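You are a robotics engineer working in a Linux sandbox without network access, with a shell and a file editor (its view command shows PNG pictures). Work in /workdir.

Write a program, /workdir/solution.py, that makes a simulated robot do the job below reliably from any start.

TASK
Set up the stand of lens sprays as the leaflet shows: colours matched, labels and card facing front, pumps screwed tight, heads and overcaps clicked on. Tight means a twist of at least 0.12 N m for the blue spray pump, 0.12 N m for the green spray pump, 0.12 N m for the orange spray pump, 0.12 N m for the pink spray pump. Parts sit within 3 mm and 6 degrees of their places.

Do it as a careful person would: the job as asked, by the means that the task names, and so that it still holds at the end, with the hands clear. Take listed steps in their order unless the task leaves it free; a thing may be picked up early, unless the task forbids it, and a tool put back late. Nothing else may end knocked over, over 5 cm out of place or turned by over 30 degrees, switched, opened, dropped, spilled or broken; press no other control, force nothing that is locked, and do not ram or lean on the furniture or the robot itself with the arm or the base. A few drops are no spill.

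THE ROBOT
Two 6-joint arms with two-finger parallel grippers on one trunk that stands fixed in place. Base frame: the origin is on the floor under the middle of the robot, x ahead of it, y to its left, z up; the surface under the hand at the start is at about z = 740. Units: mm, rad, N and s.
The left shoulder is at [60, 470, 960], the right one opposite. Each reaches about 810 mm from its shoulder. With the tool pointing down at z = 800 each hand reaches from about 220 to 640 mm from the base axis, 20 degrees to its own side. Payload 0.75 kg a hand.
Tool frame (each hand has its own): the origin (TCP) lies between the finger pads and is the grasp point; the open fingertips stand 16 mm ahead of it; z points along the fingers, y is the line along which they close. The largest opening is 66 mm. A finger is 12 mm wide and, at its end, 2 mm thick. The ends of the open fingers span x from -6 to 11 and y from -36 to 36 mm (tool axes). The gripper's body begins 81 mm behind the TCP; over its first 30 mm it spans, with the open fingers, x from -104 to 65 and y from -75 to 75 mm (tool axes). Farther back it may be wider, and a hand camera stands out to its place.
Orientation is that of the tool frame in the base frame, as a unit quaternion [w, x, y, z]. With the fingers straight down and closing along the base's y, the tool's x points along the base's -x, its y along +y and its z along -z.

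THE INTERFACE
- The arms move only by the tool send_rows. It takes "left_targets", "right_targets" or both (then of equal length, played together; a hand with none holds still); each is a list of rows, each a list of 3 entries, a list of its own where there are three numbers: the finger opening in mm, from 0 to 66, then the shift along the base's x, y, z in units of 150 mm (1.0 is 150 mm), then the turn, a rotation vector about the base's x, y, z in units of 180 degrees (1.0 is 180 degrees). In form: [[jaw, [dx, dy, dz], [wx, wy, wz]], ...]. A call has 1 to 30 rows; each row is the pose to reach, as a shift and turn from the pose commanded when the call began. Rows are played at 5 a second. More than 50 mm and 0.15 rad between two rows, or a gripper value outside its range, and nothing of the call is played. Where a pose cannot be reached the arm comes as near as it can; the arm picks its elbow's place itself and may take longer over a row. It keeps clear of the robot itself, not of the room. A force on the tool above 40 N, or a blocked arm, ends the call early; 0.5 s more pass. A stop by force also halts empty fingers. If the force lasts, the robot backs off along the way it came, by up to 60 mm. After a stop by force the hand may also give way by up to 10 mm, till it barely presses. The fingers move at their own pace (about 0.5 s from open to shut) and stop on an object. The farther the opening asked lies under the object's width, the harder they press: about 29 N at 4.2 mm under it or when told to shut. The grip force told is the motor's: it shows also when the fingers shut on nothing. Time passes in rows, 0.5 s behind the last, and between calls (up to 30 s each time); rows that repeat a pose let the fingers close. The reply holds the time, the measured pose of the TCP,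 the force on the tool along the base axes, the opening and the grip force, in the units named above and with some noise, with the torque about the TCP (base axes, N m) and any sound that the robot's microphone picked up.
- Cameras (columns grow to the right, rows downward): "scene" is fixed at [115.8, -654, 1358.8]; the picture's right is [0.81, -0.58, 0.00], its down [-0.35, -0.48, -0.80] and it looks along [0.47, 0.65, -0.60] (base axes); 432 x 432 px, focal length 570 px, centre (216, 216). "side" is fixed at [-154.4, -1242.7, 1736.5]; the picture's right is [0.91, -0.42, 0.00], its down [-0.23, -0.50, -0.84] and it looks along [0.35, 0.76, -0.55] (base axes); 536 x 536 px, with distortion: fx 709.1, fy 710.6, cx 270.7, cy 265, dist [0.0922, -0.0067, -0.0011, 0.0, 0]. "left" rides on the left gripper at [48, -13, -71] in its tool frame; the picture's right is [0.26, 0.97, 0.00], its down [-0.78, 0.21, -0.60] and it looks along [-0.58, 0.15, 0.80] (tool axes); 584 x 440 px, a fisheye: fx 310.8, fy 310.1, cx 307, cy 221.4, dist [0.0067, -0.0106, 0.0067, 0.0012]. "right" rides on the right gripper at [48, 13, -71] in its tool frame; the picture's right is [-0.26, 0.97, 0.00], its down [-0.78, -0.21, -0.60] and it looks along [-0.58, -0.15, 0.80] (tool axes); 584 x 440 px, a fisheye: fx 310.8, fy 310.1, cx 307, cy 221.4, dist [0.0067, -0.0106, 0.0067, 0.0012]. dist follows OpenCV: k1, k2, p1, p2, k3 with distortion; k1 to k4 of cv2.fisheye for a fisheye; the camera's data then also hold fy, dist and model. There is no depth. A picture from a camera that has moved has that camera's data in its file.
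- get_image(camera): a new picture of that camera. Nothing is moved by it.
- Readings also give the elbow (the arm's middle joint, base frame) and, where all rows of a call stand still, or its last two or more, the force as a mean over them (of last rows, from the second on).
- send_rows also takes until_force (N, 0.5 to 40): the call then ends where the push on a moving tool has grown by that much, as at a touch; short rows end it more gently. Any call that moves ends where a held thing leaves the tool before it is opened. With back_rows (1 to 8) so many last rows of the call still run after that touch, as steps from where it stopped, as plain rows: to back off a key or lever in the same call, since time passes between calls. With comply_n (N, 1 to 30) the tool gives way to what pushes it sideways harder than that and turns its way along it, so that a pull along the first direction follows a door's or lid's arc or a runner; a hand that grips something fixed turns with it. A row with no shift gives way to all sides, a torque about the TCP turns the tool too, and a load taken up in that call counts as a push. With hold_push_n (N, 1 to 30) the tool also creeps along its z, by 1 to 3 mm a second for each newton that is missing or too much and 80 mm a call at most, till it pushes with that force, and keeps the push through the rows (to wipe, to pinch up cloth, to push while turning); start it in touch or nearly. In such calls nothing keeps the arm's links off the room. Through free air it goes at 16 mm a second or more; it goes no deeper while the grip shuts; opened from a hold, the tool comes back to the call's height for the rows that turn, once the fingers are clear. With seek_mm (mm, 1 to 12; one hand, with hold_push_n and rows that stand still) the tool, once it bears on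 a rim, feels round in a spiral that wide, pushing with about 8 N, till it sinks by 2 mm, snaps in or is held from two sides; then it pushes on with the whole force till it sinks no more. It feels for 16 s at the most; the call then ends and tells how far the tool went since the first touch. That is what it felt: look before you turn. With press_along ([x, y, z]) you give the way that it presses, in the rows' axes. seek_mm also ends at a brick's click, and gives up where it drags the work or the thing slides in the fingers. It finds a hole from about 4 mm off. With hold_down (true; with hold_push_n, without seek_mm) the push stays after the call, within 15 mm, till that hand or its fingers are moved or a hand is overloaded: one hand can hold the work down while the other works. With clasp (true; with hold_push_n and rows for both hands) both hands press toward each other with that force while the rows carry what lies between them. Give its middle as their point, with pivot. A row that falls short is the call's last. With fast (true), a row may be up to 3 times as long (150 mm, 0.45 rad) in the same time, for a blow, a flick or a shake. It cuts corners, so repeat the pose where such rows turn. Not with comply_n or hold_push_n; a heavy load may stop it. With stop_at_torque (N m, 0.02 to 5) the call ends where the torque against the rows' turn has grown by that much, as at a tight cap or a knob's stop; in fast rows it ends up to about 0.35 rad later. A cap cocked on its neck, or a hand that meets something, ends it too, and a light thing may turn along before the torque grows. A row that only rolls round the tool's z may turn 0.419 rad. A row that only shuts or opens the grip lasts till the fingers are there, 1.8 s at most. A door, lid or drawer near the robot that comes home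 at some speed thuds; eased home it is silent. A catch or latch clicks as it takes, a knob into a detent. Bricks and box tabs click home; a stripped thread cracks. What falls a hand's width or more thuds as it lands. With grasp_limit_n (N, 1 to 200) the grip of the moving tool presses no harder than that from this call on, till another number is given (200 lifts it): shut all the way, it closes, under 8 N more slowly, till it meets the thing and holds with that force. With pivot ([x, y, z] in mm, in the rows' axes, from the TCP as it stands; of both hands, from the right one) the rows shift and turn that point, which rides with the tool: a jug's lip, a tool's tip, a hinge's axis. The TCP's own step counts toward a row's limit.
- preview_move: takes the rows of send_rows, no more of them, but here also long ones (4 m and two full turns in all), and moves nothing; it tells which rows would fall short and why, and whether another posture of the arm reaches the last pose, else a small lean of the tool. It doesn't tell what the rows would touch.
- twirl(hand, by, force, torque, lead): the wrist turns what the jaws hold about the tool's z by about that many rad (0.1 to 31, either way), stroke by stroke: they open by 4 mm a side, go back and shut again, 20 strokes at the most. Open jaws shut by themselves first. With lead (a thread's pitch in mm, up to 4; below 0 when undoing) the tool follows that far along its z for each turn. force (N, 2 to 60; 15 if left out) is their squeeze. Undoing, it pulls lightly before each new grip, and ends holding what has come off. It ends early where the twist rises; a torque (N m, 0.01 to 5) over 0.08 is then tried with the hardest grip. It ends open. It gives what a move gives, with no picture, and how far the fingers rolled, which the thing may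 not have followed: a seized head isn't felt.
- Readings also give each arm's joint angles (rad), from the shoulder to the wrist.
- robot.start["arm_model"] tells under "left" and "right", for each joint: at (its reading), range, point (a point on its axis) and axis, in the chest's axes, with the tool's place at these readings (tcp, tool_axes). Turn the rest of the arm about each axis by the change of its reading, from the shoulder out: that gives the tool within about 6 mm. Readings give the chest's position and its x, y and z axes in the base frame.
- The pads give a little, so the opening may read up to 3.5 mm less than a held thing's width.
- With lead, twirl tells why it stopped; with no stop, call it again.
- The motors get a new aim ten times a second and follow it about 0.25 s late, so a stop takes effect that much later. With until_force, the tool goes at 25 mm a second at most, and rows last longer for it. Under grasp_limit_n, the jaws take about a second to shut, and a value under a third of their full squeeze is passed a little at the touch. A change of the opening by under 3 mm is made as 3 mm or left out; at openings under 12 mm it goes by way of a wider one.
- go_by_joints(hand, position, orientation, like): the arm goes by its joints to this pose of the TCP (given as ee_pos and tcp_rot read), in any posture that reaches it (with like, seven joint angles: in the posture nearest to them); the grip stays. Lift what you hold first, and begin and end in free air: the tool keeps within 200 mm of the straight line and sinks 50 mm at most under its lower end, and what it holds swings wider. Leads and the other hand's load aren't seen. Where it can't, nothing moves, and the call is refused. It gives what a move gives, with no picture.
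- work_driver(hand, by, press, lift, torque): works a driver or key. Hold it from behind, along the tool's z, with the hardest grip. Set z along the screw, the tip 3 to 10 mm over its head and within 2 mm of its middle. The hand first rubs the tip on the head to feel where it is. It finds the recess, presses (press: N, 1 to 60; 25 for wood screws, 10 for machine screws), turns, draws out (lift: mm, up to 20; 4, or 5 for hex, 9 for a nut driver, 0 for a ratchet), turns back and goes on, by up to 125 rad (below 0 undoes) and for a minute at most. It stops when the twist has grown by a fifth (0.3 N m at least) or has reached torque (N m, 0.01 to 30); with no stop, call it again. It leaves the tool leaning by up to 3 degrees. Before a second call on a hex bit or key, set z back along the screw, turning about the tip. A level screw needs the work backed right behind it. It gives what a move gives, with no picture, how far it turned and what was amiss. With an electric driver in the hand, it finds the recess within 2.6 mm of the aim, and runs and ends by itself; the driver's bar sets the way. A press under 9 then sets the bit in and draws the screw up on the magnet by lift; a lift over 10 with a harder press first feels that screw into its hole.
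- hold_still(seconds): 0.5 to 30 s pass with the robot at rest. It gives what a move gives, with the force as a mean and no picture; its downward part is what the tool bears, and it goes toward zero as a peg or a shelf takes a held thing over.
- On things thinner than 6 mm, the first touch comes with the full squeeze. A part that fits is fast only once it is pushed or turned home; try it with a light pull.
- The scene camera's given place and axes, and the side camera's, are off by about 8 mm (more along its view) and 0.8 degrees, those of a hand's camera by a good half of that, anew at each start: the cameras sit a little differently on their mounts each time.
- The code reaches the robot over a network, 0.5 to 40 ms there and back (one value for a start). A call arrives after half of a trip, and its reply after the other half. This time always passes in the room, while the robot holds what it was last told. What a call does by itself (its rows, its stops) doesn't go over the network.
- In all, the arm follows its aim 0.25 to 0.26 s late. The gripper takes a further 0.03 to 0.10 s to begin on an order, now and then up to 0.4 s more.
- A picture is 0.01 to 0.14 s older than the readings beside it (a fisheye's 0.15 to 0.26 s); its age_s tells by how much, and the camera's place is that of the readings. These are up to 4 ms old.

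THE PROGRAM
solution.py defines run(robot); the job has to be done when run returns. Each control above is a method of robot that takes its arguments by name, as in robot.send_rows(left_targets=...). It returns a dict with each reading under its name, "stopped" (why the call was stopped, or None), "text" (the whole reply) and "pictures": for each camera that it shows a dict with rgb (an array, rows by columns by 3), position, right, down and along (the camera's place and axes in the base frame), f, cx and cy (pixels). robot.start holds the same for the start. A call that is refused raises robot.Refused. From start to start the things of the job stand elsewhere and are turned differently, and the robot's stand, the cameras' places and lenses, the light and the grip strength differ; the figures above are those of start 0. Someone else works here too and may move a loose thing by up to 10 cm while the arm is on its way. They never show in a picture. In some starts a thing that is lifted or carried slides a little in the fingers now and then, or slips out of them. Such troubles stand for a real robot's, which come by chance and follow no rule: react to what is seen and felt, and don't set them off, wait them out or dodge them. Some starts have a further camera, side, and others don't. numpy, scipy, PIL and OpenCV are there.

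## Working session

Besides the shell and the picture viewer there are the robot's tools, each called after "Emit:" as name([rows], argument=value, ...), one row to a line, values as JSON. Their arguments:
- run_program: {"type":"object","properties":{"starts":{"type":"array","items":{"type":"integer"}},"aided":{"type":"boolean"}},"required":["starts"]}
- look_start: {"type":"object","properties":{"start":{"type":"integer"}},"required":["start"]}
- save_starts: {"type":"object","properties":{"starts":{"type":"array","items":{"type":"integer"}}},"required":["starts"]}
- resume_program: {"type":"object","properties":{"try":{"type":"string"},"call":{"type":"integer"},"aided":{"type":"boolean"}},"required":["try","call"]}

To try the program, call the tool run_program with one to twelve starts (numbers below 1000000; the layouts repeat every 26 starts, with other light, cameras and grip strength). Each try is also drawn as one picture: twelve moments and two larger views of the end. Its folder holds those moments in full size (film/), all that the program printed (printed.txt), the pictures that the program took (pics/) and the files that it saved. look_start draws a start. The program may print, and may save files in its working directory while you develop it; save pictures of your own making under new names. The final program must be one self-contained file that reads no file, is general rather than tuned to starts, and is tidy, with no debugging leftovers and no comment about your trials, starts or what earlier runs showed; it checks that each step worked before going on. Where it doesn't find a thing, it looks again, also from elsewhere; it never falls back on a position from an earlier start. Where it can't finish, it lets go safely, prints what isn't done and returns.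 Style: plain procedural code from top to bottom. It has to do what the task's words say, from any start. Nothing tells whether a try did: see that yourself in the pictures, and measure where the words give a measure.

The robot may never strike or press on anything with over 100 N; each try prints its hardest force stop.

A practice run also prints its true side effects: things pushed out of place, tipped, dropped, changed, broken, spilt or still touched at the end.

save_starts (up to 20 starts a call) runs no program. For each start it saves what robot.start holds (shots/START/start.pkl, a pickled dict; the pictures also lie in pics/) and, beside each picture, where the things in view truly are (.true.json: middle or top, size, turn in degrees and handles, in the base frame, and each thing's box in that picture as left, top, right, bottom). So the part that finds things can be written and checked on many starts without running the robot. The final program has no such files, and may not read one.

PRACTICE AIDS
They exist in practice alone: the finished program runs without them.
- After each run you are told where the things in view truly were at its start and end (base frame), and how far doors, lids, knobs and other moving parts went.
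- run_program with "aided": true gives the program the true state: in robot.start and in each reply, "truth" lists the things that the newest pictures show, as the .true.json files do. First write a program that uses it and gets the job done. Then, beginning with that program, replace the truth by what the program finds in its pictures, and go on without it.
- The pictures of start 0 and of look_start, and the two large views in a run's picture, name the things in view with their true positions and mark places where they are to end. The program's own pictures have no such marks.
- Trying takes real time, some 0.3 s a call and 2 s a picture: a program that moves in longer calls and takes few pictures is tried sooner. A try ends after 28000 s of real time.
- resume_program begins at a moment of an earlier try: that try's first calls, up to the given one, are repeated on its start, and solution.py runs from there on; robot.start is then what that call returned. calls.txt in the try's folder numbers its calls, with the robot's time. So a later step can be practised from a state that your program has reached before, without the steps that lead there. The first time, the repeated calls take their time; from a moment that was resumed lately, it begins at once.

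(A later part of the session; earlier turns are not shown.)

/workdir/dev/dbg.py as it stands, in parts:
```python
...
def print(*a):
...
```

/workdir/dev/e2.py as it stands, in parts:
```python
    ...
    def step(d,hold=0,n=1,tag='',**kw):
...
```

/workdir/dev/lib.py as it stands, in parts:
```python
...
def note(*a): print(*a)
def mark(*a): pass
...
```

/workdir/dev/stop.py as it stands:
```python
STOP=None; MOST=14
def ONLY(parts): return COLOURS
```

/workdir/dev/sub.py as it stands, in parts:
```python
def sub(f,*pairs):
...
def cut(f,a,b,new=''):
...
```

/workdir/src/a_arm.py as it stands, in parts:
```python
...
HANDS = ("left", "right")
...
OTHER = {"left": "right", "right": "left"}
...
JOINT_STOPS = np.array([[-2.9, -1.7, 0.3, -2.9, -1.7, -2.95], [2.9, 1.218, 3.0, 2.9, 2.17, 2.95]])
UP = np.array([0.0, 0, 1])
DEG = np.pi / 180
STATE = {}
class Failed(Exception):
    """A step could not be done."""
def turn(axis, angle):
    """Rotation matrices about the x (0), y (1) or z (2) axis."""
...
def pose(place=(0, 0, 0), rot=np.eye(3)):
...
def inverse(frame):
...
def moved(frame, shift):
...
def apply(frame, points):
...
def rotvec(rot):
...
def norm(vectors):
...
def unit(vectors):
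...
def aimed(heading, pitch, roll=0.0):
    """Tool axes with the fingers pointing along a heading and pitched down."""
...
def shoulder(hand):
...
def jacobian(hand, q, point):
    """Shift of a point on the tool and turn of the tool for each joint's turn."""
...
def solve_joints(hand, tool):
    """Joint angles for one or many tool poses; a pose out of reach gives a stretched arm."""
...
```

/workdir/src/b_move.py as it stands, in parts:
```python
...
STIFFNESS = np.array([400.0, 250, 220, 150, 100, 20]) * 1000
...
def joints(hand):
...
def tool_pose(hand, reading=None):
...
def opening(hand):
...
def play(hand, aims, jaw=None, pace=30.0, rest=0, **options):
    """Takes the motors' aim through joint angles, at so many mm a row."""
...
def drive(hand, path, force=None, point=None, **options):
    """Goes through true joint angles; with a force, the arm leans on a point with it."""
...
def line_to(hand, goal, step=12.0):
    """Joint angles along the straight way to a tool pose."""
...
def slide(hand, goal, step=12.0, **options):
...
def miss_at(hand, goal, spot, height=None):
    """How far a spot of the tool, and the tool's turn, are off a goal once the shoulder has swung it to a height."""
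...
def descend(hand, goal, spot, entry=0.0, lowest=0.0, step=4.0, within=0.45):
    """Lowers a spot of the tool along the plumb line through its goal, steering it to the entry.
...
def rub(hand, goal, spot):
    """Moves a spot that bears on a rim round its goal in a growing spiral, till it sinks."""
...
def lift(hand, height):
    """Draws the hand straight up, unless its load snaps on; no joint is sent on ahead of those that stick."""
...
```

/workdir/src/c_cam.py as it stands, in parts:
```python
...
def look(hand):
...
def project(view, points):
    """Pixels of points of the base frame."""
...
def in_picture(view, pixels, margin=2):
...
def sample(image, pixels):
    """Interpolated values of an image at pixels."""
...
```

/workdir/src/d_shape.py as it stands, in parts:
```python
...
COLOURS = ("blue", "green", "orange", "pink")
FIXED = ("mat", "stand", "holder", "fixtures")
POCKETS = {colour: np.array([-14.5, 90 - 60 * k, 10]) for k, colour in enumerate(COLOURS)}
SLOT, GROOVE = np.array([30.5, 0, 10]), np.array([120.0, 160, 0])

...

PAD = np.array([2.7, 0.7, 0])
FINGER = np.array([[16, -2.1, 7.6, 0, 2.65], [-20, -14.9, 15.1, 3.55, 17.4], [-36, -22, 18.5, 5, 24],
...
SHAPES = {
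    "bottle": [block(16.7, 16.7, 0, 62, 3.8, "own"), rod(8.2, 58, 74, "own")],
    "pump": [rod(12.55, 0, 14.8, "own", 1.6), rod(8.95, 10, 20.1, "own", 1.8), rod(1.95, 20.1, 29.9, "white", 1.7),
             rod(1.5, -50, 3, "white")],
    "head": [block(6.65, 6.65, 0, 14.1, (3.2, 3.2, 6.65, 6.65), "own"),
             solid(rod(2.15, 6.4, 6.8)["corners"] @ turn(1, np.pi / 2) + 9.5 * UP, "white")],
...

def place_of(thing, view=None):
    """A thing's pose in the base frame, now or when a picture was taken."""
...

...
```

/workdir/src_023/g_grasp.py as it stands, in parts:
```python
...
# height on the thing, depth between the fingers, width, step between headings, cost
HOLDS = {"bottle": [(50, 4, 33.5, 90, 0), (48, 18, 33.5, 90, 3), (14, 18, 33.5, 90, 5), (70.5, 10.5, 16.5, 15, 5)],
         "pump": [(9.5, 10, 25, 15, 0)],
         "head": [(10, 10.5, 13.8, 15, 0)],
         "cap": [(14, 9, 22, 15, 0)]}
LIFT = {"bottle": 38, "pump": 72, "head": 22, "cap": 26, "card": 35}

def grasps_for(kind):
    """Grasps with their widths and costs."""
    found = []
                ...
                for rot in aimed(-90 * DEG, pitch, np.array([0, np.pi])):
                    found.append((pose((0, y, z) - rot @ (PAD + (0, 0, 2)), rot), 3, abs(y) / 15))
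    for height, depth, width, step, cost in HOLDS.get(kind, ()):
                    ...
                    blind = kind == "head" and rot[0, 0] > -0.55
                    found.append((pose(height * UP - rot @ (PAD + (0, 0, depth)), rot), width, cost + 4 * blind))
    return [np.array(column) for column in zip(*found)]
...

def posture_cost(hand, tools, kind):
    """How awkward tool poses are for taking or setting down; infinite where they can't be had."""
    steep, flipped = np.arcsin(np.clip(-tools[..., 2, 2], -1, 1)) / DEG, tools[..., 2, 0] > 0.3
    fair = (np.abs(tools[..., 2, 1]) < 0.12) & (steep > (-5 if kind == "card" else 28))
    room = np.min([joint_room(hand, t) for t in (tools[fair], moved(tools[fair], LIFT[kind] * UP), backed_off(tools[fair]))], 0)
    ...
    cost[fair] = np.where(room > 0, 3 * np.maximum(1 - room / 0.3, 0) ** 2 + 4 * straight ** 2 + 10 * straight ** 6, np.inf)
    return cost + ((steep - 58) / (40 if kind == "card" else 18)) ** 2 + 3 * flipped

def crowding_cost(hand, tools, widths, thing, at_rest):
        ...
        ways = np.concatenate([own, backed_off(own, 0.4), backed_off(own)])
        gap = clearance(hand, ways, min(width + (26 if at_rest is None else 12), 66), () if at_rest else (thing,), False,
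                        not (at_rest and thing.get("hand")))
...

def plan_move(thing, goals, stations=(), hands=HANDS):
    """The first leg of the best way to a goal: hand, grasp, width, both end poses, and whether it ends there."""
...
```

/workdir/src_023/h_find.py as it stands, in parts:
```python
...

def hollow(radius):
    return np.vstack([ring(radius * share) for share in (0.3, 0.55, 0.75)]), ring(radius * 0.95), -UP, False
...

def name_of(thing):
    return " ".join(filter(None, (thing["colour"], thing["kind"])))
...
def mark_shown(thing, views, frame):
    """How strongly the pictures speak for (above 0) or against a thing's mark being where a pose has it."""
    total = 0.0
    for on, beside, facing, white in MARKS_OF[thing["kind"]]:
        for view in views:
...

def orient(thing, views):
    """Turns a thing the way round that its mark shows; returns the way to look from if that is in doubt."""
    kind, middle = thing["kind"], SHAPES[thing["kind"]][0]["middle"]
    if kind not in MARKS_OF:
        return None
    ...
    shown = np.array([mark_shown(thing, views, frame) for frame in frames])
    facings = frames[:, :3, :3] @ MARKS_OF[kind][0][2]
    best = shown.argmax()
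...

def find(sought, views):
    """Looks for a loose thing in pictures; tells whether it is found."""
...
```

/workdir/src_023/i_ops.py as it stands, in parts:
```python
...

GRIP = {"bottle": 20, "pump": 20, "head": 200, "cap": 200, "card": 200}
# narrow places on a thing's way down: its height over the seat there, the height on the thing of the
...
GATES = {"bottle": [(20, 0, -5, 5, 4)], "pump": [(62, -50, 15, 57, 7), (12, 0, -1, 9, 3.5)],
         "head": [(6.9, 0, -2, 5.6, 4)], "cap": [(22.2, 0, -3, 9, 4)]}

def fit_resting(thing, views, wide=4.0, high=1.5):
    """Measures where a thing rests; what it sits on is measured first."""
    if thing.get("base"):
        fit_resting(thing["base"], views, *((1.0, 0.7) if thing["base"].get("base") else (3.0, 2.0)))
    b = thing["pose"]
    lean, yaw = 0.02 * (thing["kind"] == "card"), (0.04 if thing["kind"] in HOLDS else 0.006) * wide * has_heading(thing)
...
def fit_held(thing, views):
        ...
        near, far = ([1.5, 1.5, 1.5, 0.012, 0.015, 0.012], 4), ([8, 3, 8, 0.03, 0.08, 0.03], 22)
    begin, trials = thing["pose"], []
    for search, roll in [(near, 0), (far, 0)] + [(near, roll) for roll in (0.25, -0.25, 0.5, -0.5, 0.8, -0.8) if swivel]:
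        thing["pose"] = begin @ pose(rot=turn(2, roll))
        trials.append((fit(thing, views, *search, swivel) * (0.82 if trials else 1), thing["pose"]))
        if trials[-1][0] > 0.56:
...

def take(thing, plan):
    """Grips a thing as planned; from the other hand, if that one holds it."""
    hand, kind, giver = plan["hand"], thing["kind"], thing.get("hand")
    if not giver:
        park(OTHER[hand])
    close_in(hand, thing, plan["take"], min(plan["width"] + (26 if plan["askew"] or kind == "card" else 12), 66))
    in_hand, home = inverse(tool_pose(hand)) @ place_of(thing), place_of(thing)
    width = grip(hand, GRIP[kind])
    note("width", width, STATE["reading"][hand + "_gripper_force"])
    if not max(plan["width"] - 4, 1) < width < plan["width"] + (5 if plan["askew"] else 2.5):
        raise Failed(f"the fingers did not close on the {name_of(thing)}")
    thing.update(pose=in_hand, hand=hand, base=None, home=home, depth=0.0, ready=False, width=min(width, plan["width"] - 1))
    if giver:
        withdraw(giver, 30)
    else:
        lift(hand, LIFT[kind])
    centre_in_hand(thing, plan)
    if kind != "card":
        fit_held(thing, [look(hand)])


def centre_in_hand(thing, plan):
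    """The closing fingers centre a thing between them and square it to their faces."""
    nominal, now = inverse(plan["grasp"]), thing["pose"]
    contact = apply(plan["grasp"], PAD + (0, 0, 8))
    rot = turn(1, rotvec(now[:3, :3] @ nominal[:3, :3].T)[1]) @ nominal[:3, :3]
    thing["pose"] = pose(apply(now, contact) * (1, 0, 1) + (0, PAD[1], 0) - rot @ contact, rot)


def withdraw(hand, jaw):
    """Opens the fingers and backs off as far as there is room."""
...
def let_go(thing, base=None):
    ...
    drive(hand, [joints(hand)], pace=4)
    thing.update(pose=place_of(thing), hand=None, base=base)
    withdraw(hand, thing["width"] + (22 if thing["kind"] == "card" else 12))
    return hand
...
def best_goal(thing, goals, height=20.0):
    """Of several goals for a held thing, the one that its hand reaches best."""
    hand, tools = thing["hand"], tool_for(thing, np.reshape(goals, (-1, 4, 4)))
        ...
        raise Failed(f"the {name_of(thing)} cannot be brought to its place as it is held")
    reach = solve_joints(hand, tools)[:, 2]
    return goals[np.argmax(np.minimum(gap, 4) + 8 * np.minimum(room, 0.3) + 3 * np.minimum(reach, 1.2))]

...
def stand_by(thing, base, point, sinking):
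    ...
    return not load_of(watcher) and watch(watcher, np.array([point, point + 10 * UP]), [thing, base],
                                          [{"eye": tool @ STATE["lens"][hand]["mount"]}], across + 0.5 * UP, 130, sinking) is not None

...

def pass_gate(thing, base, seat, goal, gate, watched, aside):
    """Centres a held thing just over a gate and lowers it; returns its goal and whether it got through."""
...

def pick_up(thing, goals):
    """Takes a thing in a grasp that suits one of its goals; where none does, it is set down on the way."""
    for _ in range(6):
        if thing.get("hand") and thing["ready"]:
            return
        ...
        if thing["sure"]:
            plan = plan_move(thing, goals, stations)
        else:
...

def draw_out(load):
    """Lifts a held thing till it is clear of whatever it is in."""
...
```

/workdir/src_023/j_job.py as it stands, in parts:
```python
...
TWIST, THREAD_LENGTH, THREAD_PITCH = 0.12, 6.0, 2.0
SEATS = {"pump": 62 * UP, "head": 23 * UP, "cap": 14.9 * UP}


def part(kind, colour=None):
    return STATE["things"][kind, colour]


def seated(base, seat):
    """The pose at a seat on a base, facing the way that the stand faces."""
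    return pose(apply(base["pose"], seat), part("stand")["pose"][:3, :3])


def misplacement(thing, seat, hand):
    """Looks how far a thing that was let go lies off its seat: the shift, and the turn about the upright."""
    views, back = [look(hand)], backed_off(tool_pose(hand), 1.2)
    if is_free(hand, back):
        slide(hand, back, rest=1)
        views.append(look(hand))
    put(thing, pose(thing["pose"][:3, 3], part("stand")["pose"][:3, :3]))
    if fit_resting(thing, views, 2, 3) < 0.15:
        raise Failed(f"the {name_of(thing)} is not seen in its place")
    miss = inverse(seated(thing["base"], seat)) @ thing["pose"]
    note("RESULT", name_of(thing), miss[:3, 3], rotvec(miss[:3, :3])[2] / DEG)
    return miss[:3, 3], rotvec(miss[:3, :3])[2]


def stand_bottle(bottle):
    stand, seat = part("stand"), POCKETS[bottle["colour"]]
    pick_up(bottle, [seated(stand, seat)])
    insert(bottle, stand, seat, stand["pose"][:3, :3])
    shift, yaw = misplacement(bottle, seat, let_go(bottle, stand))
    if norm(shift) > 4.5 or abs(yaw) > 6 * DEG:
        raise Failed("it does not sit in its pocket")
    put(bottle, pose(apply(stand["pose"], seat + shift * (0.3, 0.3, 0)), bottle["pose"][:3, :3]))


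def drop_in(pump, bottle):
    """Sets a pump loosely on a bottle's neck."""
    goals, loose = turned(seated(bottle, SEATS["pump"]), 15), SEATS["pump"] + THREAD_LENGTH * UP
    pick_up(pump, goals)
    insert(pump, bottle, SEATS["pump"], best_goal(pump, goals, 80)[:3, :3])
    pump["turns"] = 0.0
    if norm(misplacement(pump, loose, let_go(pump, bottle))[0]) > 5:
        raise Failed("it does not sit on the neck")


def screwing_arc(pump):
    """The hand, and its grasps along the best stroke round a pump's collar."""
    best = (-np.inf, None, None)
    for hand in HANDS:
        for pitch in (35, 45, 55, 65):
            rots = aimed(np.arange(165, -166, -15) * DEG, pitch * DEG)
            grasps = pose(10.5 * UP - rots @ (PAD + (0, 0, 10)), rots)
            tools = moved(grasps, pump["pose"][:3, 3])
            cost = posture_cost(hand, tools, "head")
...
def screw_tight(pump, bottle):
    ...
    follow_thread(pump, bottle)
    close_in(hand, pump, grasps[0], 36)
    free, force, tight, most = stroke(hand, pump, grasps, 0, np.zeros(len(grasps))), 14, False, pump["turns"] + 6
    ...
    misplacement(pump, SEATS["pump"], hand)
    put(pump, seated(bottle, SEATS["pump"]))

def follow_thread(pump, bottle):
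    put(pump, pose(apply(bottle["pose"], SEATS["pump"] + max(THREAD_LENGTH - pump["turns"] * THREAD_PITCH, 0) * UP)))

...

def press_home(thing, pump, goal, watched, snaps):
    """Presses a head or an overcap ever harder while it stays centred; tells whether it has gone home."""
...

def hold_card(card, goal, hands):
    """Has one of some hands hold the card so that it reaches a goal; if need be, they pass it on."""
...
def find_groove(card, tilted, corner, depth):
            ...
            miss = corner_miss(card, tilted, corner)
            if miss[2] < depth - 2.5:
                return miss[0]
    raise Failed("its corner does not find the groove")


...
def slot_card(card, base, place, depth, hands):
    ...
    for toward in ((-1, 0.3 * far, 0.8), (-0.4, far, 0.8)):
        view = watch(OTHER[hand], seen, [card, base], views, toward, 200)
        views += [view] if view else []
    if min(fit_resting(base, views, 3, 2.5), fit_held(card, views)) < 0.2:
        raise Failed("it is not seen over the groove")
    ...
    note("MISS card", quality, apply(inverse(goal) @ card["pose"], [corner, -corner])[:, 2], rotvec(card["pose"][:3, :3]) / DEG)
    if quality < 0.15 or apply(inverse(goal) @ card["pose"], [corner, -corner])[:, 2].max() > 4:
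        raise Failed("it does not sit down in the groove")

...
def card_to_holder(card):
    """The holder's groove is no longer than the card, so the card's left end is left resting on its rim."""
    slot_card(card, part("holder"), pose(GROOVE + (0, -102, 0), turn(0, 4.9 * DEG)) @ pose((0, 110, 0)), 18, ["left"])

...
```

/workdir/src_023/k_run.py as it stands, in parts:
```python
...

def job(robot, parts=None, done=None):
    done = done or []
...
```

```bash
cd /workdir/src && python3 - <<'E'
exec(open('/workdir/dev/sub.py').read())
# ---------------- grasps
sub('g_grasp.py','(14, 18, 33.5, 90, 5)','(23, 18, 33.5, 90, 5)','"cap": [(14, 9, 22, 15, 0)]}','"cap": [(15, 9, 22, 15, 0)]}',
'''LIFT = {''','''# angles by which the fingers may stand askew to a thing that they cannot reach squarely
ASKEW = {"bottle": (0, -7, 7, -14, 14, -21, 21, -28, 28, -35, 35, -40, 40), "card": (0, 4, 8, 11, 14, 17, 20)}
LIFT = {''',
'"""Grasps with their widths and costs."""','"""Grasps with the spots that they hold, their widths and their costs."""',
'rot), 3, abs(y) / 15))','rot), (0, y, z), 3, abs(y) / 15))',
'rot), width, cost + 4 * blind))','rot), height * UP, width, cost + 4 * blind))',
'(26 if at_rest is None else 12)','(32 if at_rest is None else 12)')
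cut('g_grasp.py','def plan_move',None,'''def plan_move(thing, goals, stations=(), hands=HANDS, makeshift=0.0):
    """The first leg of the best way to a goal; all goals but the first cost a makeshift's price on top."""
    kind, frame = thing["kind"], place_of(thing)
    sunk = (resting(kind, on_furniture(middle_of(thing)[None])[0], frame[:3, :3]) - frame)[2, 3]
    frame = moved(frame, sunk * (0 < sunk < 8) * UP)
    askew = np.array((0,) if thing.get("hand") else ASKEW.get(kind, (0,))) * DEG
    first, last = len(askew), len(askew) + len(goals)
    grasps, spots, widths, extra = grasps_for(kind)
    poses = np.array([frame] * first + list(goals) + list(stations))
    tools = poses[:, None] @ grasps
    tools[:first] = pose(apply(frame, spots), turn(2, askew)[:, None]) @ moved(tools[0], -apply(frame, spots))
    cost = np.hstack([posture_cost(hand, tools, kind) + extra / 2 + (0 if hand in hands and not load_of(hand) else np.inf) for hand in HANDS])
    cost[:first] += 36 * np.abs(askew)[:, None]
    cost[first:last] += 15 * np.tile(is_flipped(tools[first:last]), 2) * (kind in SEATS)
    checked = np.zeros(len(poses), bool)
    while True:
        onward = np.full(len(poses), np.inf)
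        onward[first], onward[first + 1:last] = 0, makeshift
        for _ in range(4):
            by_grasp = (cost + onward[:, None]).min(0)
            onward[last:] = (cost[last:] + by_grasp).min(1) + 7
        if not np.isfinite((cost[:first] + by_grasp).min()):
            return None
        rows, columns = [(cost[:first] + by_grasp).min(1).argmin()], []
        while not first <= rows[-1] < last:
            columns.append((cost[rows[-1]] + by_grasp).argmin())
            rows.append((cost[:, columns[-1]] + onward).argmin())
        if checked[rows].all():
            break
        for row in np.array(rows)[~checked[rows]]:
            checked[row] = True
            for hand, own in zip(HANDS, np.split(cost[row], 2)):
                fair = np.isfinite(own)
                own[fair] += crowding_cost(hand, tools[row, fair], widths[fair], thing, None if 0 < row < first else row == 0)
    number, k = divmod(columns[0], len(grasps))
    STATE["dbg"] = [(HANDS[c // len(grasps)], spots[c % len(grasps)][2], [(np.round(np.array([np.arctan2(t[1, 2], t[0, 2]), np.arcsin(-t[2, 2])]) / DEG).tolist(), "F" * int(t[2, 0] > .3), round(float(cost[r, c]), 1)) for r in rows[i:i + 2] for t in [tools[r, c % len(grasps)]]]) for i, c in enumerate(columns)], round(askew[rows[0]] / DEG)
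    return {"hand": HANDS[number], "grasp": grasps[k], "spot": spots[k], "width": widths[k], "askew": askew[rows[0]],
            "take": inverse(frame) @ tools[rows[0], k], "goal": poses[rows[1]], "last": rows[1] < last}


''')
sub('g_grasp.py','''def posture_cost(''','''def is_flipped(tools):
    """Whether the camera is above the fingers, where a held thing hides what is under it."""
    return tools[..., 2, 0] > 0.3


def posture_cost(''',
'''    steep, flipped = np.arcsin(np.clip(-tools[..., 2, 2], -1, 1)) / DEG, tools[..., 2, 0] > 0.3
''','''    steep = np.arcsin(np.clip(-tools[..., 2, 2], -1, 1)) / DEG
''','+ 3 * flipped','+ 3 * is_flipped(tools)')

# ---------------- finding
cut('h_find.py','def hollow(radius)','def name_of','''# points on a mark, points beside it, the way it faces, and the least contrast of a white mark (below 0: of a dark hollow)
MARK = {"bottle": (lattice([-16.7], [-9, -3, 3, 9], [27, 33, 49, 56]), lattice([-16.7], [-9, 0, 9], [14, 19]), FRONT, 0.36),
        "head": (lattice([-6.8], [-0.8, 0, 0.8], [8.7, 9.5, 10.3]),
                 np.array([(-5.4, -3.9, 9), (-6.4, 4, 9), (-5.4, -3.9, 7), (-6.4, 4, 7), (-6.6, 0, 4.5)]), FRONT, 0.2),
        "cap": (np.vstack([ring(3.3), ring(6), ring(8.3)]), ring(10.5), -UP, -0.3)}


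''')
cut('h_find.py','''    total = 0.0
    for on, beside''','def orient','''    total, (on, beside, facing, least) = 0.0, MARK[thing["kind"]]
    for view in views:
        world, sight = apply(frame, np.vstack([on, beside])), view["eye"][:3, 3] - apply(frame, on.mean(0))
        weight = np.clip(unit(sight) @ frame[:3, :3] @ facing - 0.15, 0, 0.45) * min(700 / norm(sight), 4)
        if weight and in_picture(view, project(view, world)).all() and in_sight(view, world, [thing]).all():
            rgb = sample(view["rgb"], project(view, world)) + 12.0
            inner, outer = np.split(np.log(rgb.min(1)) if least > 0 else -np.log(rgb.max(1)), [len(on)])
            contrast = (inner.mean() if least > 0 else np.percentile(inner, 80)) - np.median(outer)
            total += weight * np.clip((contrast - abs(least)) / 0.22, -1, 1.5)
    return total


''')
sub('h_find.py','if kind not in MARKS_OF:','if kind not in MARK:','MARKS_OF[kind][0][2]','MARK[kind][2]')
sub('a_arm.py','UP = np.array([0.0, 0, 1])','UP, FRONT = np.array([0.0, 0, 1]), np.array([-1.0, 0, 0])')
cut('h_find.py','def find(sought',None,'''def likely_spots(kind, colour, views):
    """The middles of the patches on the furniture that most pictures show in a colour."""
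    grid = on_furniture(apply(part("mat")["pose"], lattice(np.arange(-225, 285, 3.5), np.arange(-330, 325, 3.5), [0])))
    grid = grid[grid[:, 2] < MAT_TOP + (40 if kind == "bottle" else 70)]
    grid = grid[np.argsort(-sum(painted(view, grid + 5 * UP, colour) for view in views))[:2500]]
    score, spots = votes(views, grid + 5 * UP, colour), []
    while len(spots) < 15 and score.max() > 0.35:
        peak = grid[score.argmax()]
        near = (norm(grid - peak) < 45) & (score > 0.6 * score.max()) & (grid[:, 2] == peak[2])
        blob = connected_components(norm(grid[near, None] - grid[near]) < 6)[1]
        spots.append(grid[near][blob == blob[score[near].argmax()]].mean(0))
        score[norm(grid - peak) < 22] = 0
    return spots


def likely_poses(kind, colour, views):
    """The standing and the lying poses that match the colours best, each with the pictures that show it."""
    tried = {True: [], False: []}
    for spot in likely_spots(kind, colour, views):
        raised = spot[2] > MAT_TOP + 40
        frames = np.array([pose(spot, rot) if kind == "pump" and raised else resting(kind, spot, rot)
                           for rot in resting_turns(kind, raised)])
        thing = {"kind": kind, "colour": colour, "pose": frames[0]}
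        seen = best_views(thing, views, 5)
        shifts = lattice([-2, -1, 0, 1, 2], [-2, -1, 0, 1, 2], [0]) * (5 if kind == "bottle" else 2.5)
        trials = moved(frames[:, None], shifts).reshape(-1, 4, 4)
        inner, outer = colour_match(thing, seen, trials)
        merit = (inner - 0.6 * outer) * (0.8 if raised != (kind == "pump") else 1)
        if kind == "pump" and not raised and seen:
            tube = apply(trials, lattice([0], [0], np.arange(-45, -4, 5))).reshape(-1, 3)
            merit += 0.6 * inner * np.mean([painted(view, tube, "white") for view in seen], 0).reshape(len(trials), -1).mean(1)
        for upright, poses in tried.items():
            own = np.where((trials[:, 2, 2] > 0.9) == upright, merit, -1)
            poses += [(own.max(), trials[own.argmax()], seen)] * int(own.max() > 0.2)
    return [trial[1:] for poses in tried.values() for trial in sorted(poses, key=lambda trial: -trial[0])[:3]]


def find(sought, views):
    """Looks for a loose thing in pictures; tells whether it is found."""
    kind, colour, found = sought["kind"], sought["colour"], []
    STATE["things"].pop((kind, colour), None)
    STATE["dbg"] = []
    for frame, seen in likely_poses(kind, colour, views) if views else ():
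        thing = {"kind": kind, "colour": colour, "pose": frame}
        edges = fit(thing, seen, [4, 4, 1.5, 0, 0, 0.2 * has_heading(thing)]) - 0.12 * (kind == "pump" and not is_upright(thing))
        inner, outer = colour_match(thing, seen)[:, 0]
        found.append((edges + inner - 0.6 * outer, edges > 0.2 and inner > 0.55 and edges + inner > 0.9, thing["pose"]))
        STATE["dbg"] = sorted(STATE["dbg"] + [np.array([found[-1][0], edges, inner, outer])], key=lambda f: -f[0])[:2]
    _, good, frame = max(found, key=lambda trial: trial[0], default=(0, False, None))
    if good:
        STATE["things"][kind, colour] = sought
        sought.update(pose=frame, hand=None, base=None)
    return good


def view_of(points, things=(), earlier=(), toward=None, away=150):
    """A list of one picture of points by the free hand that is better placed for it, or of none."""
    views = []
    for hand in sorted(HANDS, key=lambda hand: norm(shoulder(hand) - points[0])):
        if not views and not load_of(hand):
            make_room(hand)
            views = watch(hand, points, things, earlier, toward, away)
    return views


def search(thing, views):
    """Looks over ever more of the table, outward from where a thing was thought to be, till it is found."""
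    spots = on_furniture(apply(part("mat")["pose"], lattice(np.arange(-200, 270, 30), np.arange(-300, 301, 30), [0])))
    spots = spots[spots[:, 2] < MAT_TOP + 70] + 10 * UP
    spots = spots[gaps(spots, 0) > 0]
    spots = spots[np.argsort(norm(spots - middle_of(thing)))]
    for _ in range(25):
        for view in views:
            spots = spots[~(in_picture(view, project(view, spots), 20) & in_sight(view, spots) & (norm(spots - view["eye"][:3, 3]) < 400))]
        if not len(spots):
            break
        new, spots = view_of(spots[:1], toward=UP, away=250), spots[1:]
        views += new
        if new and find(thing, views):
            return
    raise Failed(f"the {name_of(thing)} is not found")


def is_still_there(thing):
    """Looks at a thing's place from up to three sides."""
    views = []
    for _ in range(3):
        views += view_of(middle_of(thing)[None], [thing] + riders(thing), views, away=180)
        if fit_resting(thing, views[-1:], 3, 3) > 0.2:
            return True
    return False


def inspect(thing):
    """Makes sure by fresh pictures where a thing is and which way round."""
    thing["sure"] = bool(thing.get("base") or thing["kind"] == "card") and is_still_there(thing)
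    if thing["sure"]:
        return
    if thing["kind"] == "card":
        raise Failed("the card is not where it was")
    views, toward = [], None
    for _ in range(5):
        views += view_of(middle_of(thing)[None], [thing], views, toward, 150 if views else 220)
        if not find(thing, views):
            search(thing, views)
        toward, asked = orient(thing, views), toward
        note("inspect", name_of(thing), middle_of(thing), thing["pose"][:3, 0], thing["pose"][2, 2], toward, STATE["dbg"])
        thing["sure"] = toward is None
        if (thing["sure"] or (asked is not None and toward @ asked > 0.9)) and len(best_views(thing, views)) > 1:
            break
    fit_resting(thing, best_views(thing, views), 2)


def find_stand(stand, views):
    """Looks for the dark block that is the stand; tells whether it is found."""
    STATE["things"].pop(("stand", None), None)
    xs, ys = np.arange(330, 740, 5), np.arange(-330, 330, 5)
    dark = votes(views, lattice(xs, ys, [MAT_TOP + 30]), "dark").reshape(len(xs), len(ys)).astype(np.float32)
    STATE["things"]["stand", None], before, trials = stand, stand["pose"], []
    for yaw in np.arange(-45, 46, 3) * DEG:
        local = np.abs(lattice(np.arange(-160, 161, 5), np.arange(-170, 171, 5), [0]) @ turn(2, yaw))[:, :2] - (45, 135)
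        inside, around = local.max(1) < 0, np.abs(local.max(1) - 18) < 12
        match = cv2.filter2D(dark, -1, (inside / inside.sum() - around / around.sum()).reshape(65, -1))
        i, j = np.unravel_index(match.argmax(), match.shape)
        trials.append((match.max(), xs[i], ys[j], yaw))
    match, x, y, yaw = max(trials)
    put(stand, pose((x, y, before[2, 3]), turn(2, yaw)))
    if match > 0.25 and fit(stand, best_views(stand, views, 10), [6, 6, 2, 0, 0, 0.04], 12) > 0.15:
        return True
    put(stand, before)
    return False


def check_stand():
    """Looks whether the stand is where it was, and finds it anew if not."""
    stand, views = part("stand"), []
    for side in (0, -1, 1):
        views += view_of(middle_of(stand)[None] + 20 * UP, [stand] + riders(stand), toward=(-0.5, 0.7 * side, 1), away=270)
        if not views or fit_resting(stand, views, 4, 2) > 0.25:
            return
    find_stand(stand, views)


def find_kit(views):
    """Finds the stand, and with it the mat and the fixtures; then the card in its holder."""
    stand = {"kind": "stand", "colour": None, "pose": pose(MAT_TOP * UP)}
    if not find_stand(stand, views):
        raise Failed("the stand is not found")
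    STATE["things"].update({(kind, None): dict(stand, kind=kind) for kind in FIXED})
    card = {"kind": "card", "colour": None, "pose": stand["pose"] @ pose(GROOVE)}
    card["sure"] = fit(card, best_views(card, views, 8), [4, 4, 2, 0, 0.05, 0.02]) > 0.2
    STATE["things"]["card", None] = card


def find_all(views):
    """Finds the kit and its parts; a part that is not found is first sought where its kind is kept."""
    find_kit(views)
    kept = {"bottle": GROOVE + (70, 0, 0), "pump": (115, -165, 56), "cap": (-110, -220, 0), "head": (0, -220, 0)}
    parts = {(kind, colour): {"kind": kind, "colour": colour, "pose": part("mat")["pose"] @ pose(place), "sure": False}
             for kind, place in kept.items() for colour in COLOURS}
    for thing in [thing for thing in parts.values() if find(thing, views)]:
        seen = best_views(thing, views)
        thing["sure"] = orient(thing, views) is None and len(seen) > 2
        fit(thing, seen, [2, 2, 1.5, 0, 0, 0.1 * has_heading(thing)], 4)
    for key, thing in parts.items():
        if key not in STATE["things"]:
            attempt(inspect, thing, 1)
    return parts
''')
cut('j_job.py','def part(kind','def seated')
sub('d_shape.py','def place_of(','''def part(kind, colour=None):
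    if (kind, colour) not in STATE["things"]:
        raise Failed(f"the {colour} {kind} is not found")
    return STATE["things"][kind, colour]


def place_of(''','SLOT, GROOVE =','SEATS = {"pump": 62 * UP, "head": 23 * UP, "cap": 14.9 * UP}\nSLOT, GROOVE =')
sub('j_job.py','SEATS = {"pump": 62 * UP, "head": 23 * UP, "cap": 14.9 * UP}\n','')
E
grep -n "\bpart\b" *.py | grep -v 'part("' | wc -l
```

```text
43
```

```bash
cd /workdir/src && sed -i 's/\bpart("/the("/g; s/def part(kind/def the(kind/' *.py && python3 - <<'E'
exec(open('/workdir/dev/sub.py').read())
f='i_ops.py'
sub(f,'"cap": 200, "card": 200}','"cap": 200, "card": 200}','"cap": [(22.2, 0, -3, 9, 4)]','"cap": [(22.2, 0, 3, 11, 5)]')
sub(f,'''    """Measures where a thing rests; what it sits on is measured first."""
    if thing.get("base"):
        fit_resting(thing["base"], views, *((1.0, 0.7) if thing["base"].get("base") else (3.0, 2.0)))
''','''    """Measures where a thing rests; what it sits on is measured first, with all things on it at their seats."""
    if thing.get("base"):
        fit_resting(thing["base"], views, *((1.0, 0.7) if thing["base"].get("base") else (3.0, 2.0)))
    elif thing["kind"] == "stand":
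        thing["pose"] = moved(thing["pose"], 0.3 * (the("mat")["pose"] - thing["pose"])[2, 3] * UP)
        for rider in riders(thing):
            rider["pose"] = rider["base"]["pose"] @ rider["seat"]
''')
cut(f,'''    begin, trials = thing["pose"], []''','''        trials.append((fit(''','''    begin, trials, pad = thing["pose"], [], PAD + (0, 0, 8)
    rolls = [begin @ pose(rot=turn(2, angle)) for angle in (0.25, -0.25, 0.5, -0.5, 0.8, -0.8) if swivel]
    pivots = [pose(pad, turn(1, angle)) @ pose(-pad) @ begin for angle in (0.15, -0.15, 0.3, -0.3) if thing["kind"] == "card"]
    for search, frame in [(near, begin), (far, begin)] + [(near, roll) for roll in rolls] + [(far, pivot) for pivot in pivots]:
        thing["pose"] = frame
''')
cut(f,'def take(thing','def centre_in_hand','''def take(thing, plan):
    """Grips a thing as planned; from the other hand, if that one holds it."""
    hand, kind, giver, askew = plan["hand"], thing["kind"], thing.get("hand"), plan["askew"]
    if not giver:
        park(OTHER[hand])
    close_in(hand, thing, plan["take"], plan["width"] + (32 if askew else 26 if kind == "card" else 12))
    in_hand, home = inverse(tool_pose(hand)) @ place_of(thing), place_of(thing)
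    if askew and not is_upright(thing):
        lever = home[:3, 2] * np.clip(3 * (plan["spot"] - SHAPES[kind][0]["middle"])[2], -28, 28)
        drive(hand, line_to(hand, moved(tool_pose(hand), np.sin(askew) * np.cross(UP, turn(2, askew) @ lever)), 3), pace=3)
    width = grip(hand, 12 if askew and kind == "card" else GRIP[kind])
    note("width", width, STATE["reading"][hand + "_gripper_force"])
    if not max(plan["width"] - 4, 1) < width < plan["width"] + 2.5 + (45 if kind == "card" else 12) * abs(askew):
        raise Failed(f"the fingers did not close on the {name_of(thing)}")
    thing.update(pose=in_hand, hand=hand, base=None, home=home, depth=0.0, ready=False, width=min(width, plan["width"] - 1))
    centre_in_hand(thing, plan)
    if giver:
        withdraw(giver, 30)
    else:
        lift(hand, LIFT[kind])
    if kind != "card":
        fit_held(thing, [look(hand)])
    elif askew:
        while opening(hand) > 5 and (place_of(thing) - home)[2, 3] < 70:
            lift(hand, 20)
        note("width", opening(hand), grip(hand, GRIP[kind]))
        fit_held(thing, watch(OTHER[hand], apply(place_of(thing), [60 * UP, 150 * UP]), [thing], toward=FRONT + 0.5 * UP, away=270))


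''')
sub(f,'''    thing.update(pose=place_of(thing), hand=None, base=base)
''','''    thing.update(pose=place_of(thing), hand=None)
    if base:
        seat_on(thing, base, inverse(base["pose"]) @ thing["pose"])
''',
'''    """Of several goals for a held thing, the one that its hand reaches best."""''','''    """Of several goals for a held thing, the one that its hand reaches best; a head faces as nearly to the front as it can."""''',
'''    reach = solve_joints(hand, tools)[:, 2]
    return goals[np.argmax(np.minimum(gap, 4) + 8 * np.minimum(room, 0.3) + 3 * np.minimum(reach, 1.2))]''',
'''    reach, facing = solve_joints(hand, tools)[:, 2], np.array(goals)[:, 0, 0] * (thing["kind"] == "head")
    return goals[np.argmax(np.minimum(gap, 4) + 8 * np.minimum(room, 0.3) + 3 * np.minimum(reach, 1.2) + 60 * facing * (room > 0))]''',
'''across + 0.5 * UP, 130, sinking) is not None''','''across + 0.5 * UP, 130, sinking) != []''')
cut(f,'def pass_gate(','def pick_up','''def press(hand, limit):
    """Leans down with the fingertips by steps of a few newtons, up to a force or till a snap is heard, and eases off."""
    begin = apply(tool_pose(hand), FINGERTIP)
    for _ in range(16):
        force = np.array(STATE["reading"][hand + "_wrist_force"])
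        if STATE["snaps"] or force[2] > limit - 1 or norm(force) > 35 or norm(apply(tool_pose(hand), FINGERTIP) - begin) > 12:
            break
        push = jacobian(hand, joints(hand), begin)[:3].T @ (-(3.5 if norm(force) < 27 else 1.8) * UP) / STIFFNESS
        play(hand, [STATE["aim"][hand] + push], pace=3, rest=2)
        note("   press", apply(tool_pose(hand), FINGERTIP) - begin, STATE["reading"][hand + "_mean force"])
    drive(hand, [joints(hand)], pace=6)
    return force[2]


def pass_gate(thing, base, seat, goal, gate, watched, aside):
    """Centres a held thing just over a gate and lowers it; returns its goal and whether it got through."""
    hand, (entry, tip, lowest, passed, near) = thing["hand"], gate
    for _ in range(5):
        descend(hand, tool_for(thing, moved(goal, aside)), apply(thing["pose"], tip * UP), entry, entry + 3.5)
        goal = seen_goal(thing, base, seat, goal[:3, :3], tip * UP, watched)
        miss = miss_at(hand, tool_for(thing, moved(goal, aside)), apply(thing["pose"], tip * UP), entry)
        note("  MISS", name_of(thing), miss[:2], (place_of(thing) - goal)[2, 3], miss[3:] / DEG)
        if norm(miss[3:]) > 3.5 * DEG or norm(miss[:2]) > 5:
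            lift(hand, 9)
            slide(hand, tool_for(thing, best_goal(thing, [goal], entry), entry + 12), pace=8)
        elif norm(miss[:2]) < 1.5 or (place_of(thing) - goal)[2, 3] < entry - 1:
            break
    for rubbed in (False, True):
        height = descend(hand, tool_for(thing, moved(goal, aside)), apply(thing["pose"], tip * UP), entry, lowest, min(entry / 3, 4))
        if STATE["snaps"]:
            return goal, True
        if height > lowest + 1 or thing["kind"] in ("head", "cap"):
            goal = seen_goal(thing, base, seat, goal[:3, :3], tip * UP, watched)
        miss = (place_of(thing) - goal)[:3, 3]
        note("  DOWN", name_of(thing), miss, STATE["reading"][hand + "_wrist_force"])
        if miss[2] < passed and norm(miss[:2]) < near:
            return goal, thing["kind"] != "head" or takes_stem(thing, base, goal, watched)
        if not rubbed and not tip and miss[2] > entry - 5:
            rub(hand, tool_for(thing, goal), thing["pose"][:3, 3])
    return goal, False


def takes_stem(head, pump, goal, watched):
    """Presses a held head; tells whether it snaps on or is at least well down the stem."""
    press(head["hand"], 26)
    if STATE["snaps"]:
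        return True
    miss = (place_of(head) - seen_goal(head, pump, SEATS["head"], goal[:3, :3], 0 * UP, watched))[:3, 3]
    note("PRESSED", name_of(head), miss)
    return miss[2] < 3.6 and norm(miss[:2]) < 2


def insert(thing, base, seat, rot):
    """Lowers a held thing through its gates to a seat on a base; where it bears on a rim, it is lifted and tried anew."""
    hand, gates = thing["hand"], GATES[thing["kind"]]
    goal = line_up(thing, base, seat, rot, gates[0][0])
    watched = stand_by(thing, base, goal[:3, 3] + gates[-1][0] * UP, gates[0][0] + 15)
    note("WATCHED", watched)
    goal = seen_goal(thing, base, seat, goal[:3, :3], gates[0][1] * UP, watched)
    ahead = unit(tool_pose(hand)[:3, 2] * (1, 1, 0))
    for gate in gates:
        for along, across in ((0, 0), (0, 0), (1, 0), (-1, 0), (0, 1), (0, -1)):
            goal, through = pass_gate(thing, base, seat, goal, gate, watched, along * ahead + across * np.cross(UP, ahead))
            if through or not draw_out(thing, gate[0] + 8 - (place_of(thing) - goal)[2, 3]):
                break
            slide(hand, tool_for(thing, goal, gate[0] + 11), pace=6)
        else:
            raise Failed(f"the {name_of(thing)} does not go into its place")


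''')
sub(f,'''    for _ in range(6):
        if thing.get("hand") and thing["ready"]:''','''    for stops in range(6):
        if thing.get("hand") and thing["ready"]:''',
'plan = plan_move(thing, goals, stations)','plan = plan_move(thing, goals, stations, makeshift=(6 if stops else 16) * (thing["kind"] == "head"))')
cut(f,'def draw_out(load)',None,'''def base_under(load):
    """The bottle or the pump on which a held part belongs, if the part is right over it."""
    base = STATE["things"].get(("bottle" if load["kind"] == "pump" else "pump", load["colour"]))
    if load["kind"] in SEATS and base and (np.abs(place_of(load)[:3, 3] - apply(base["pose"], SEATS[load["kind"]])) < (10, 10, 16)).all():
        return base
    return None


def has_come_along(bottle, shift, view):
    """Whether a picture shows a bottle shifted rather than at rest."""
    rest, qualities = bottle["pose"], []
    for frame in (moved(rest, shift), rest):
        put(bottle, frame)
        qualities.append(fit(bottle, [view], [1, 1, 1, 0.02, 0.02, 0.02], 3))
    put(bottle, rest)
    note("ALONG", np.array(qualities), shift)
    return qualities[0] > qualities[1] + 0.08


def draw_out(load, height):
    """Lifts a held thing and tells whether it came free; if its bottle comes along, both are let down again."""
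    hand, begin, engaged = load["hand"], place_of(load), base_under(load)
    if not STATE["snaps"]:
        lift(hand, 12 if engaged else max(height, 6))
    shift = (place_of(load) - begin)[:3, 3]
    if STATE["snaps"] or (engaged and has_come_along(the("bottle", load["colour"]), shift, look(hand))):
        drive(hand, line_to(hand, tool_for(load, begin), 3), pace=3)
        return False
    if height > shift[2] + 5:
        lift(hand, height - shift[2])
    return True


def put_aside(load):
    """Sets a held thing down where it can be taken anew: a pump in its rack, anything else on the mat."""
    if load["kind"] == "pump" and load["home"][2, 2] > 0.9:
        return set_down(load, best_goal(load, turned(load["home"], 15), LIFT["pump"]), 50)
    rot = place_of(load)[:3, :3]
    try:
        goal = best_goal(load, [moved(station, up * UP) for station in way_stations(load) for up in (0, 4)])
    except Failed:
        goal = best_goal(load, [resting(load["kind"], spot + 10 * UP, turn(2, yaw * DEG) @ rot)
                                for spot in free_spots(load) for yaw in range(0, 360, 30)])
    set_down(load, goal)


def recover(keep):
    """Frees the hands after a mishap; the card stays held, and if asked, so does a part that is held right."""
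    for hand in sorted(HANDS, key=lambda hand: load_of(hand) is None):
        load = load_of(hand)
        if load and has_slipped_out(load):
            base = base_under(load)
            load.update(pose=place_of(load), hand=None, sure=False)
            if base:
                seat_on(load, base, pose(SEATS[load["kind"]] + 3 * UP))
            elif load["kind"] != "card":
                load["pose"] = moved(load["pose"], (MAT_TOP + 15 - middle_of(load)[2]) * UP)
                STATE["things"].pop((load["kind"], load["colour"]))
        elif load:
            points, base = apply(place_of(load), outer_points(load)), base_under(load)
            height = next((up for up in range(0, 100, 8) if gaps(points + up * UP, 0, (load,)).min() > 5), 0)
            if height and not draw_out(load, height + 6):
                let_go(load, base)
        if not load_of(hand) and clearance(hand, tool_pose(hand)[None], alone=True)[0] < 10:
            withdraw(hand, max(opening(hand) + 12, STATE["jaw"][hand]))
    for load in filter(None, map(load_of, HANDS)):
        if load["kind"] != "card" and not (keep and load["ready"]):
            put_aside(load)
    check_stand()


def attempt(step, thing, tries=4):
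    """Does a step on a thing, if need be several times; tells whether it worked."""
    STATE["snaps"], worked = thing.get("snaps", 0), False
    for left in range(tries)[::-1]:
        try:
            step(thing)
            worked = True
            break
        except Failed as trouble:
            print(f"{name_of(thing)}: {trouble}")
            note("TROUBLE", step.__name__, BASE[0] + len(TEXTS))
        for _ in range(3):
            try:
                recover(left % 2 == 1)
                break
            except Failed as trouble:
                print(f"while freeing the hands: {trouble}")
        thing["sure"] = bool(thing.get("hand"))
    thing["snaps"], STATE["snaps"] = STATE["snaps"], 0
    return worked
''')
sub('d_shape.py','PAD = np.array([2.7, 0.7, 0])','PAD, FINGERTIP = np.array([2.7, 0.7, 0]), np.array([7.6, 0.7, 16])')

f='j_job.py'
cut(f,'def misplacement','def screwing_arc','''def misplacement(thing, seat, hand):
    """Looks how far a thing that was let go lies off its seat: the shift, and the turn about the upright."""
    views, back, base = [look(hand)], backed_off(tool_pose(hand), 1.2), thing["base"]
    if is_free(hand, back):
        slide(hand, back, jaw=max(STATE["jaw"][hand], 30), rest=1)
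        views.append(look(hand))
    trials = []
    for place in (seat, thing["seat"][:3, 3]):
        seat_on(thing, base, inverse(base["pose"]) @ seated(base, place))
        trials.append((fit_resting(thing, views, 1.5, 2.5) * (0.85 if trials else 1), inverse(base["pose"]) @ thing["pose"]))
    quality, found = max(trials, key=lambda trial: trial[0])
    seat_on(thing, base, found)
    if quality < 0.15:
        raise Failed(f"the {name_of(thing)} is not seen in its place")
    if thing["kind"] == "bottle":
        if mark_shown(thing, views, thing["pose"]) < 0.5:
            orient(thing, views + view_of(middle_of(thing)[None], [thing], toward=FRONT + 0.6 * UP, away=200))
        seat_on(thing, base, inverse(base["pose"]) @ thing["pose"])
    miss = inverse(seated(base, seat)) @ thing["pose"]
    note("RESULT", name_of(thing), miss[:3, 3], rotvec(miss[:3, :3])[2] / DEG, np.array([trial[0] for trial in trials]))
    return miss[:3, 3], rotvec(miss[:3, :3])[2]


def stand_bottle(bottle):
    stand, seat = the("stand"), POCKETS[bottle["colour"]]
    pick_up(bottle, [seated(stand, seat)])
    insert(bottle, stand, seat, stand["pose"][:3, :3])
    shift, yaw = misplacement(bottle, seat, let_go(bottle, stand))
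    if norm(shift) > 5 or abs(yaw) > 10 * DEG:
        raise Failed("it does not sit in its pocket with the label to the front")
    seat_on(bottle, stand, pose(seat))


def drop_in(pump, bottle):
    """Sets a pump loosely on a bottle's neck."""
    goals, loose = turned(seated(bottle, SEATS["pump"]), 15), SEATS["pump"] + THREAD_LENGTH * UP
    pump["turns"] = 0.0
    pick_up(pump, goals)
    insert(pump, bottle, SEATS["pump"], best_goal(pump, goals, 80)[:3, :3])
    if norm(misplacement(pump, loose, let_go(pump, bottle))[0]) > 5:
        raise Failed("it does not sit on the neck")


''')
sub(f,'''    put(pump, seated(bottle, SEATS["pump"]))''','''    seat_on(pump, bottle, pose(SEATS["pump"]))''',
'''    put(pump, pose(apply(bottle["pose"], SEATS["pump"] + max(THREAD_LENGTH - pump["turns"] * THREAD_PITCH, 0) * UP)))''',
'''    seat_on(pump, bottle, pose(SEATS["pump"] + max(THREAD_LENGTH - pump["turns"] * THREAD_PITCH, 0) * UP))''',
'''    close_in(hand, pump, grasps[0], 36)''','''    close_in(hand, pump, inverse(pump["pose"]) @ moved(grasps[0], pump["pose"][:3, 3]), 36)''')
cut(f,'def press_home','def hold_card','''def press_top(thing):
    """Leans on the top of a head or an overcap with shut fingertips; returns the hand and the force reached."""
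    rots = aimed(*lattice(np.arange(-180, 180, 15), [45, 55, 65]).T * DEG)
    top = apply(thing["pose"], 2 * SHAPES[thing["kind"]][0]["middle"])
    tools = pose(top - rots @ FINGERTIP, rots)
    costs = np.array([np.where(clearance(hand, tools, 30, (thing,), alone=True) > 3, posture_cost(hand, tools, "cap"), np.inf)
                      + norm(solve_joints(hand, tools) - joints(hand)) for hand in HANDS])
    if not np.isfinite(costs.min()):
        raise Failed("neither hand can press it")
    number, k = np.unravel_index(costs.argmin(), costs.shape)
    hand = HANDS[number]
    note("TOP", hand, np.arctan2(rots[k, 1, 2], rots[k, 0, 2]) / DEG, np.arcsin(-rots[k, 2, 2]) / DEG)
    park(OTHER[hand])
    close_in(hand, thing, inverse(thing["pose"]) @ tools[k], 0)
    force = press(hand, 33)
    withdraw(hand, 0)
    return hand, force


def click_on(thing):
    """Sets a head or an overcap on its pump and presses it till it snaps home."""
    pump, seat = the("pump", thing["colour"]), SEATS[thing["kind"]]
    if thing.get("base") and not thing["sure"] and not STATE["snaps"]:
        inspect(thing)
    if not STATE["snaps"] and (not thing.get("base") or thing["seat"][2, 3] > seat[2] + 13):
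        goals = turned(seated(pump, seat), 15)
        pick_up(thing, goals)
        mark("held_" + name_of(thing).replace(" ", "_"))
        insert(thing, pump, seat, best_goal(thing, goals, 45)[:3, :3])
        shift = misplacement(thing, seat, let_go(thing, pump))[0]
        if not STATE["snaps"] and (norm(shift[:2]) > 5 or shift[2] > 13):
            raise Failed("it does not sit on its pump")
    firm = 0
    for _ in range(3):
        if not STATE["snaps"] and firm < 2:
            seat_on(thing, pump, pose(seat + np.clip(thing["seat"][2, 3] - seat[2], 1, 6) * UP))
            hand, force = press_top(thing)
            firm += misplacement(thing, seat, hand)[0][2] < 2 and force > 27
    note("SNAPPED", STATE["snaps"], firm)
    if not STATE["snaps"] and firm < 2:
        raise Failed("it does not click on")
    seat_on(thing, pump, pose(seat))


''')
sub(f,'''            if miss[2] < depth - 2.5:
                return miss[0]''','''            if miss[2] < depth - 2.5:
                if abs(miss[0]) > 4.5:
                    raise Failed("its corner is beside the groove")
                return miss[0]''',
'''        view = watch(OTHER[hand], seen, [card, base], views, toward, 200)
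        views += [view] if view else []
''','''        views += watch(OTHER[hand], seen, [card, base], views, toward, 200)
''','[corner, -corner])[:, 2].max() > 4:\n        raise','[corner, -corner])[:, 2].max() > 10:\n        raise',
'turn(0, 4.9 * DEG))','turn(1, -3 * DEG) @ turn(0, 4.9 * DEG))')
sub('k_run.py','''    for hand in HANDS:
        try:
            park(hand)''','''    for hand in HANDS:
        try:
            if load_of(hand):
                give_up(load_of(hand))
            park(hand)''',
'''def job(''','''def give_up(load):
    """Lowers a thing that could not be put anywhere till it bears, and lets it go."""
    hand = load["hand"]
    height = apply(place_of(load), outer_points(load))[:, 2].min() - MAT_TOP + 12
    descend(hand, moved(tool_pose(hand), -height * UP), FINGERTIP, height + 5)
    let_go(load)


def job(''')
E
cd .. && ./mk.sh dev/stop.py dev/j.py && python3 dev/names.py
```

```text
unused {'total'} in colour_match
UNDEFINED ['SAVED'] in restore
unused {'parts'} in ONLY
unused globals ['aided_world', 'run', 'time']
```

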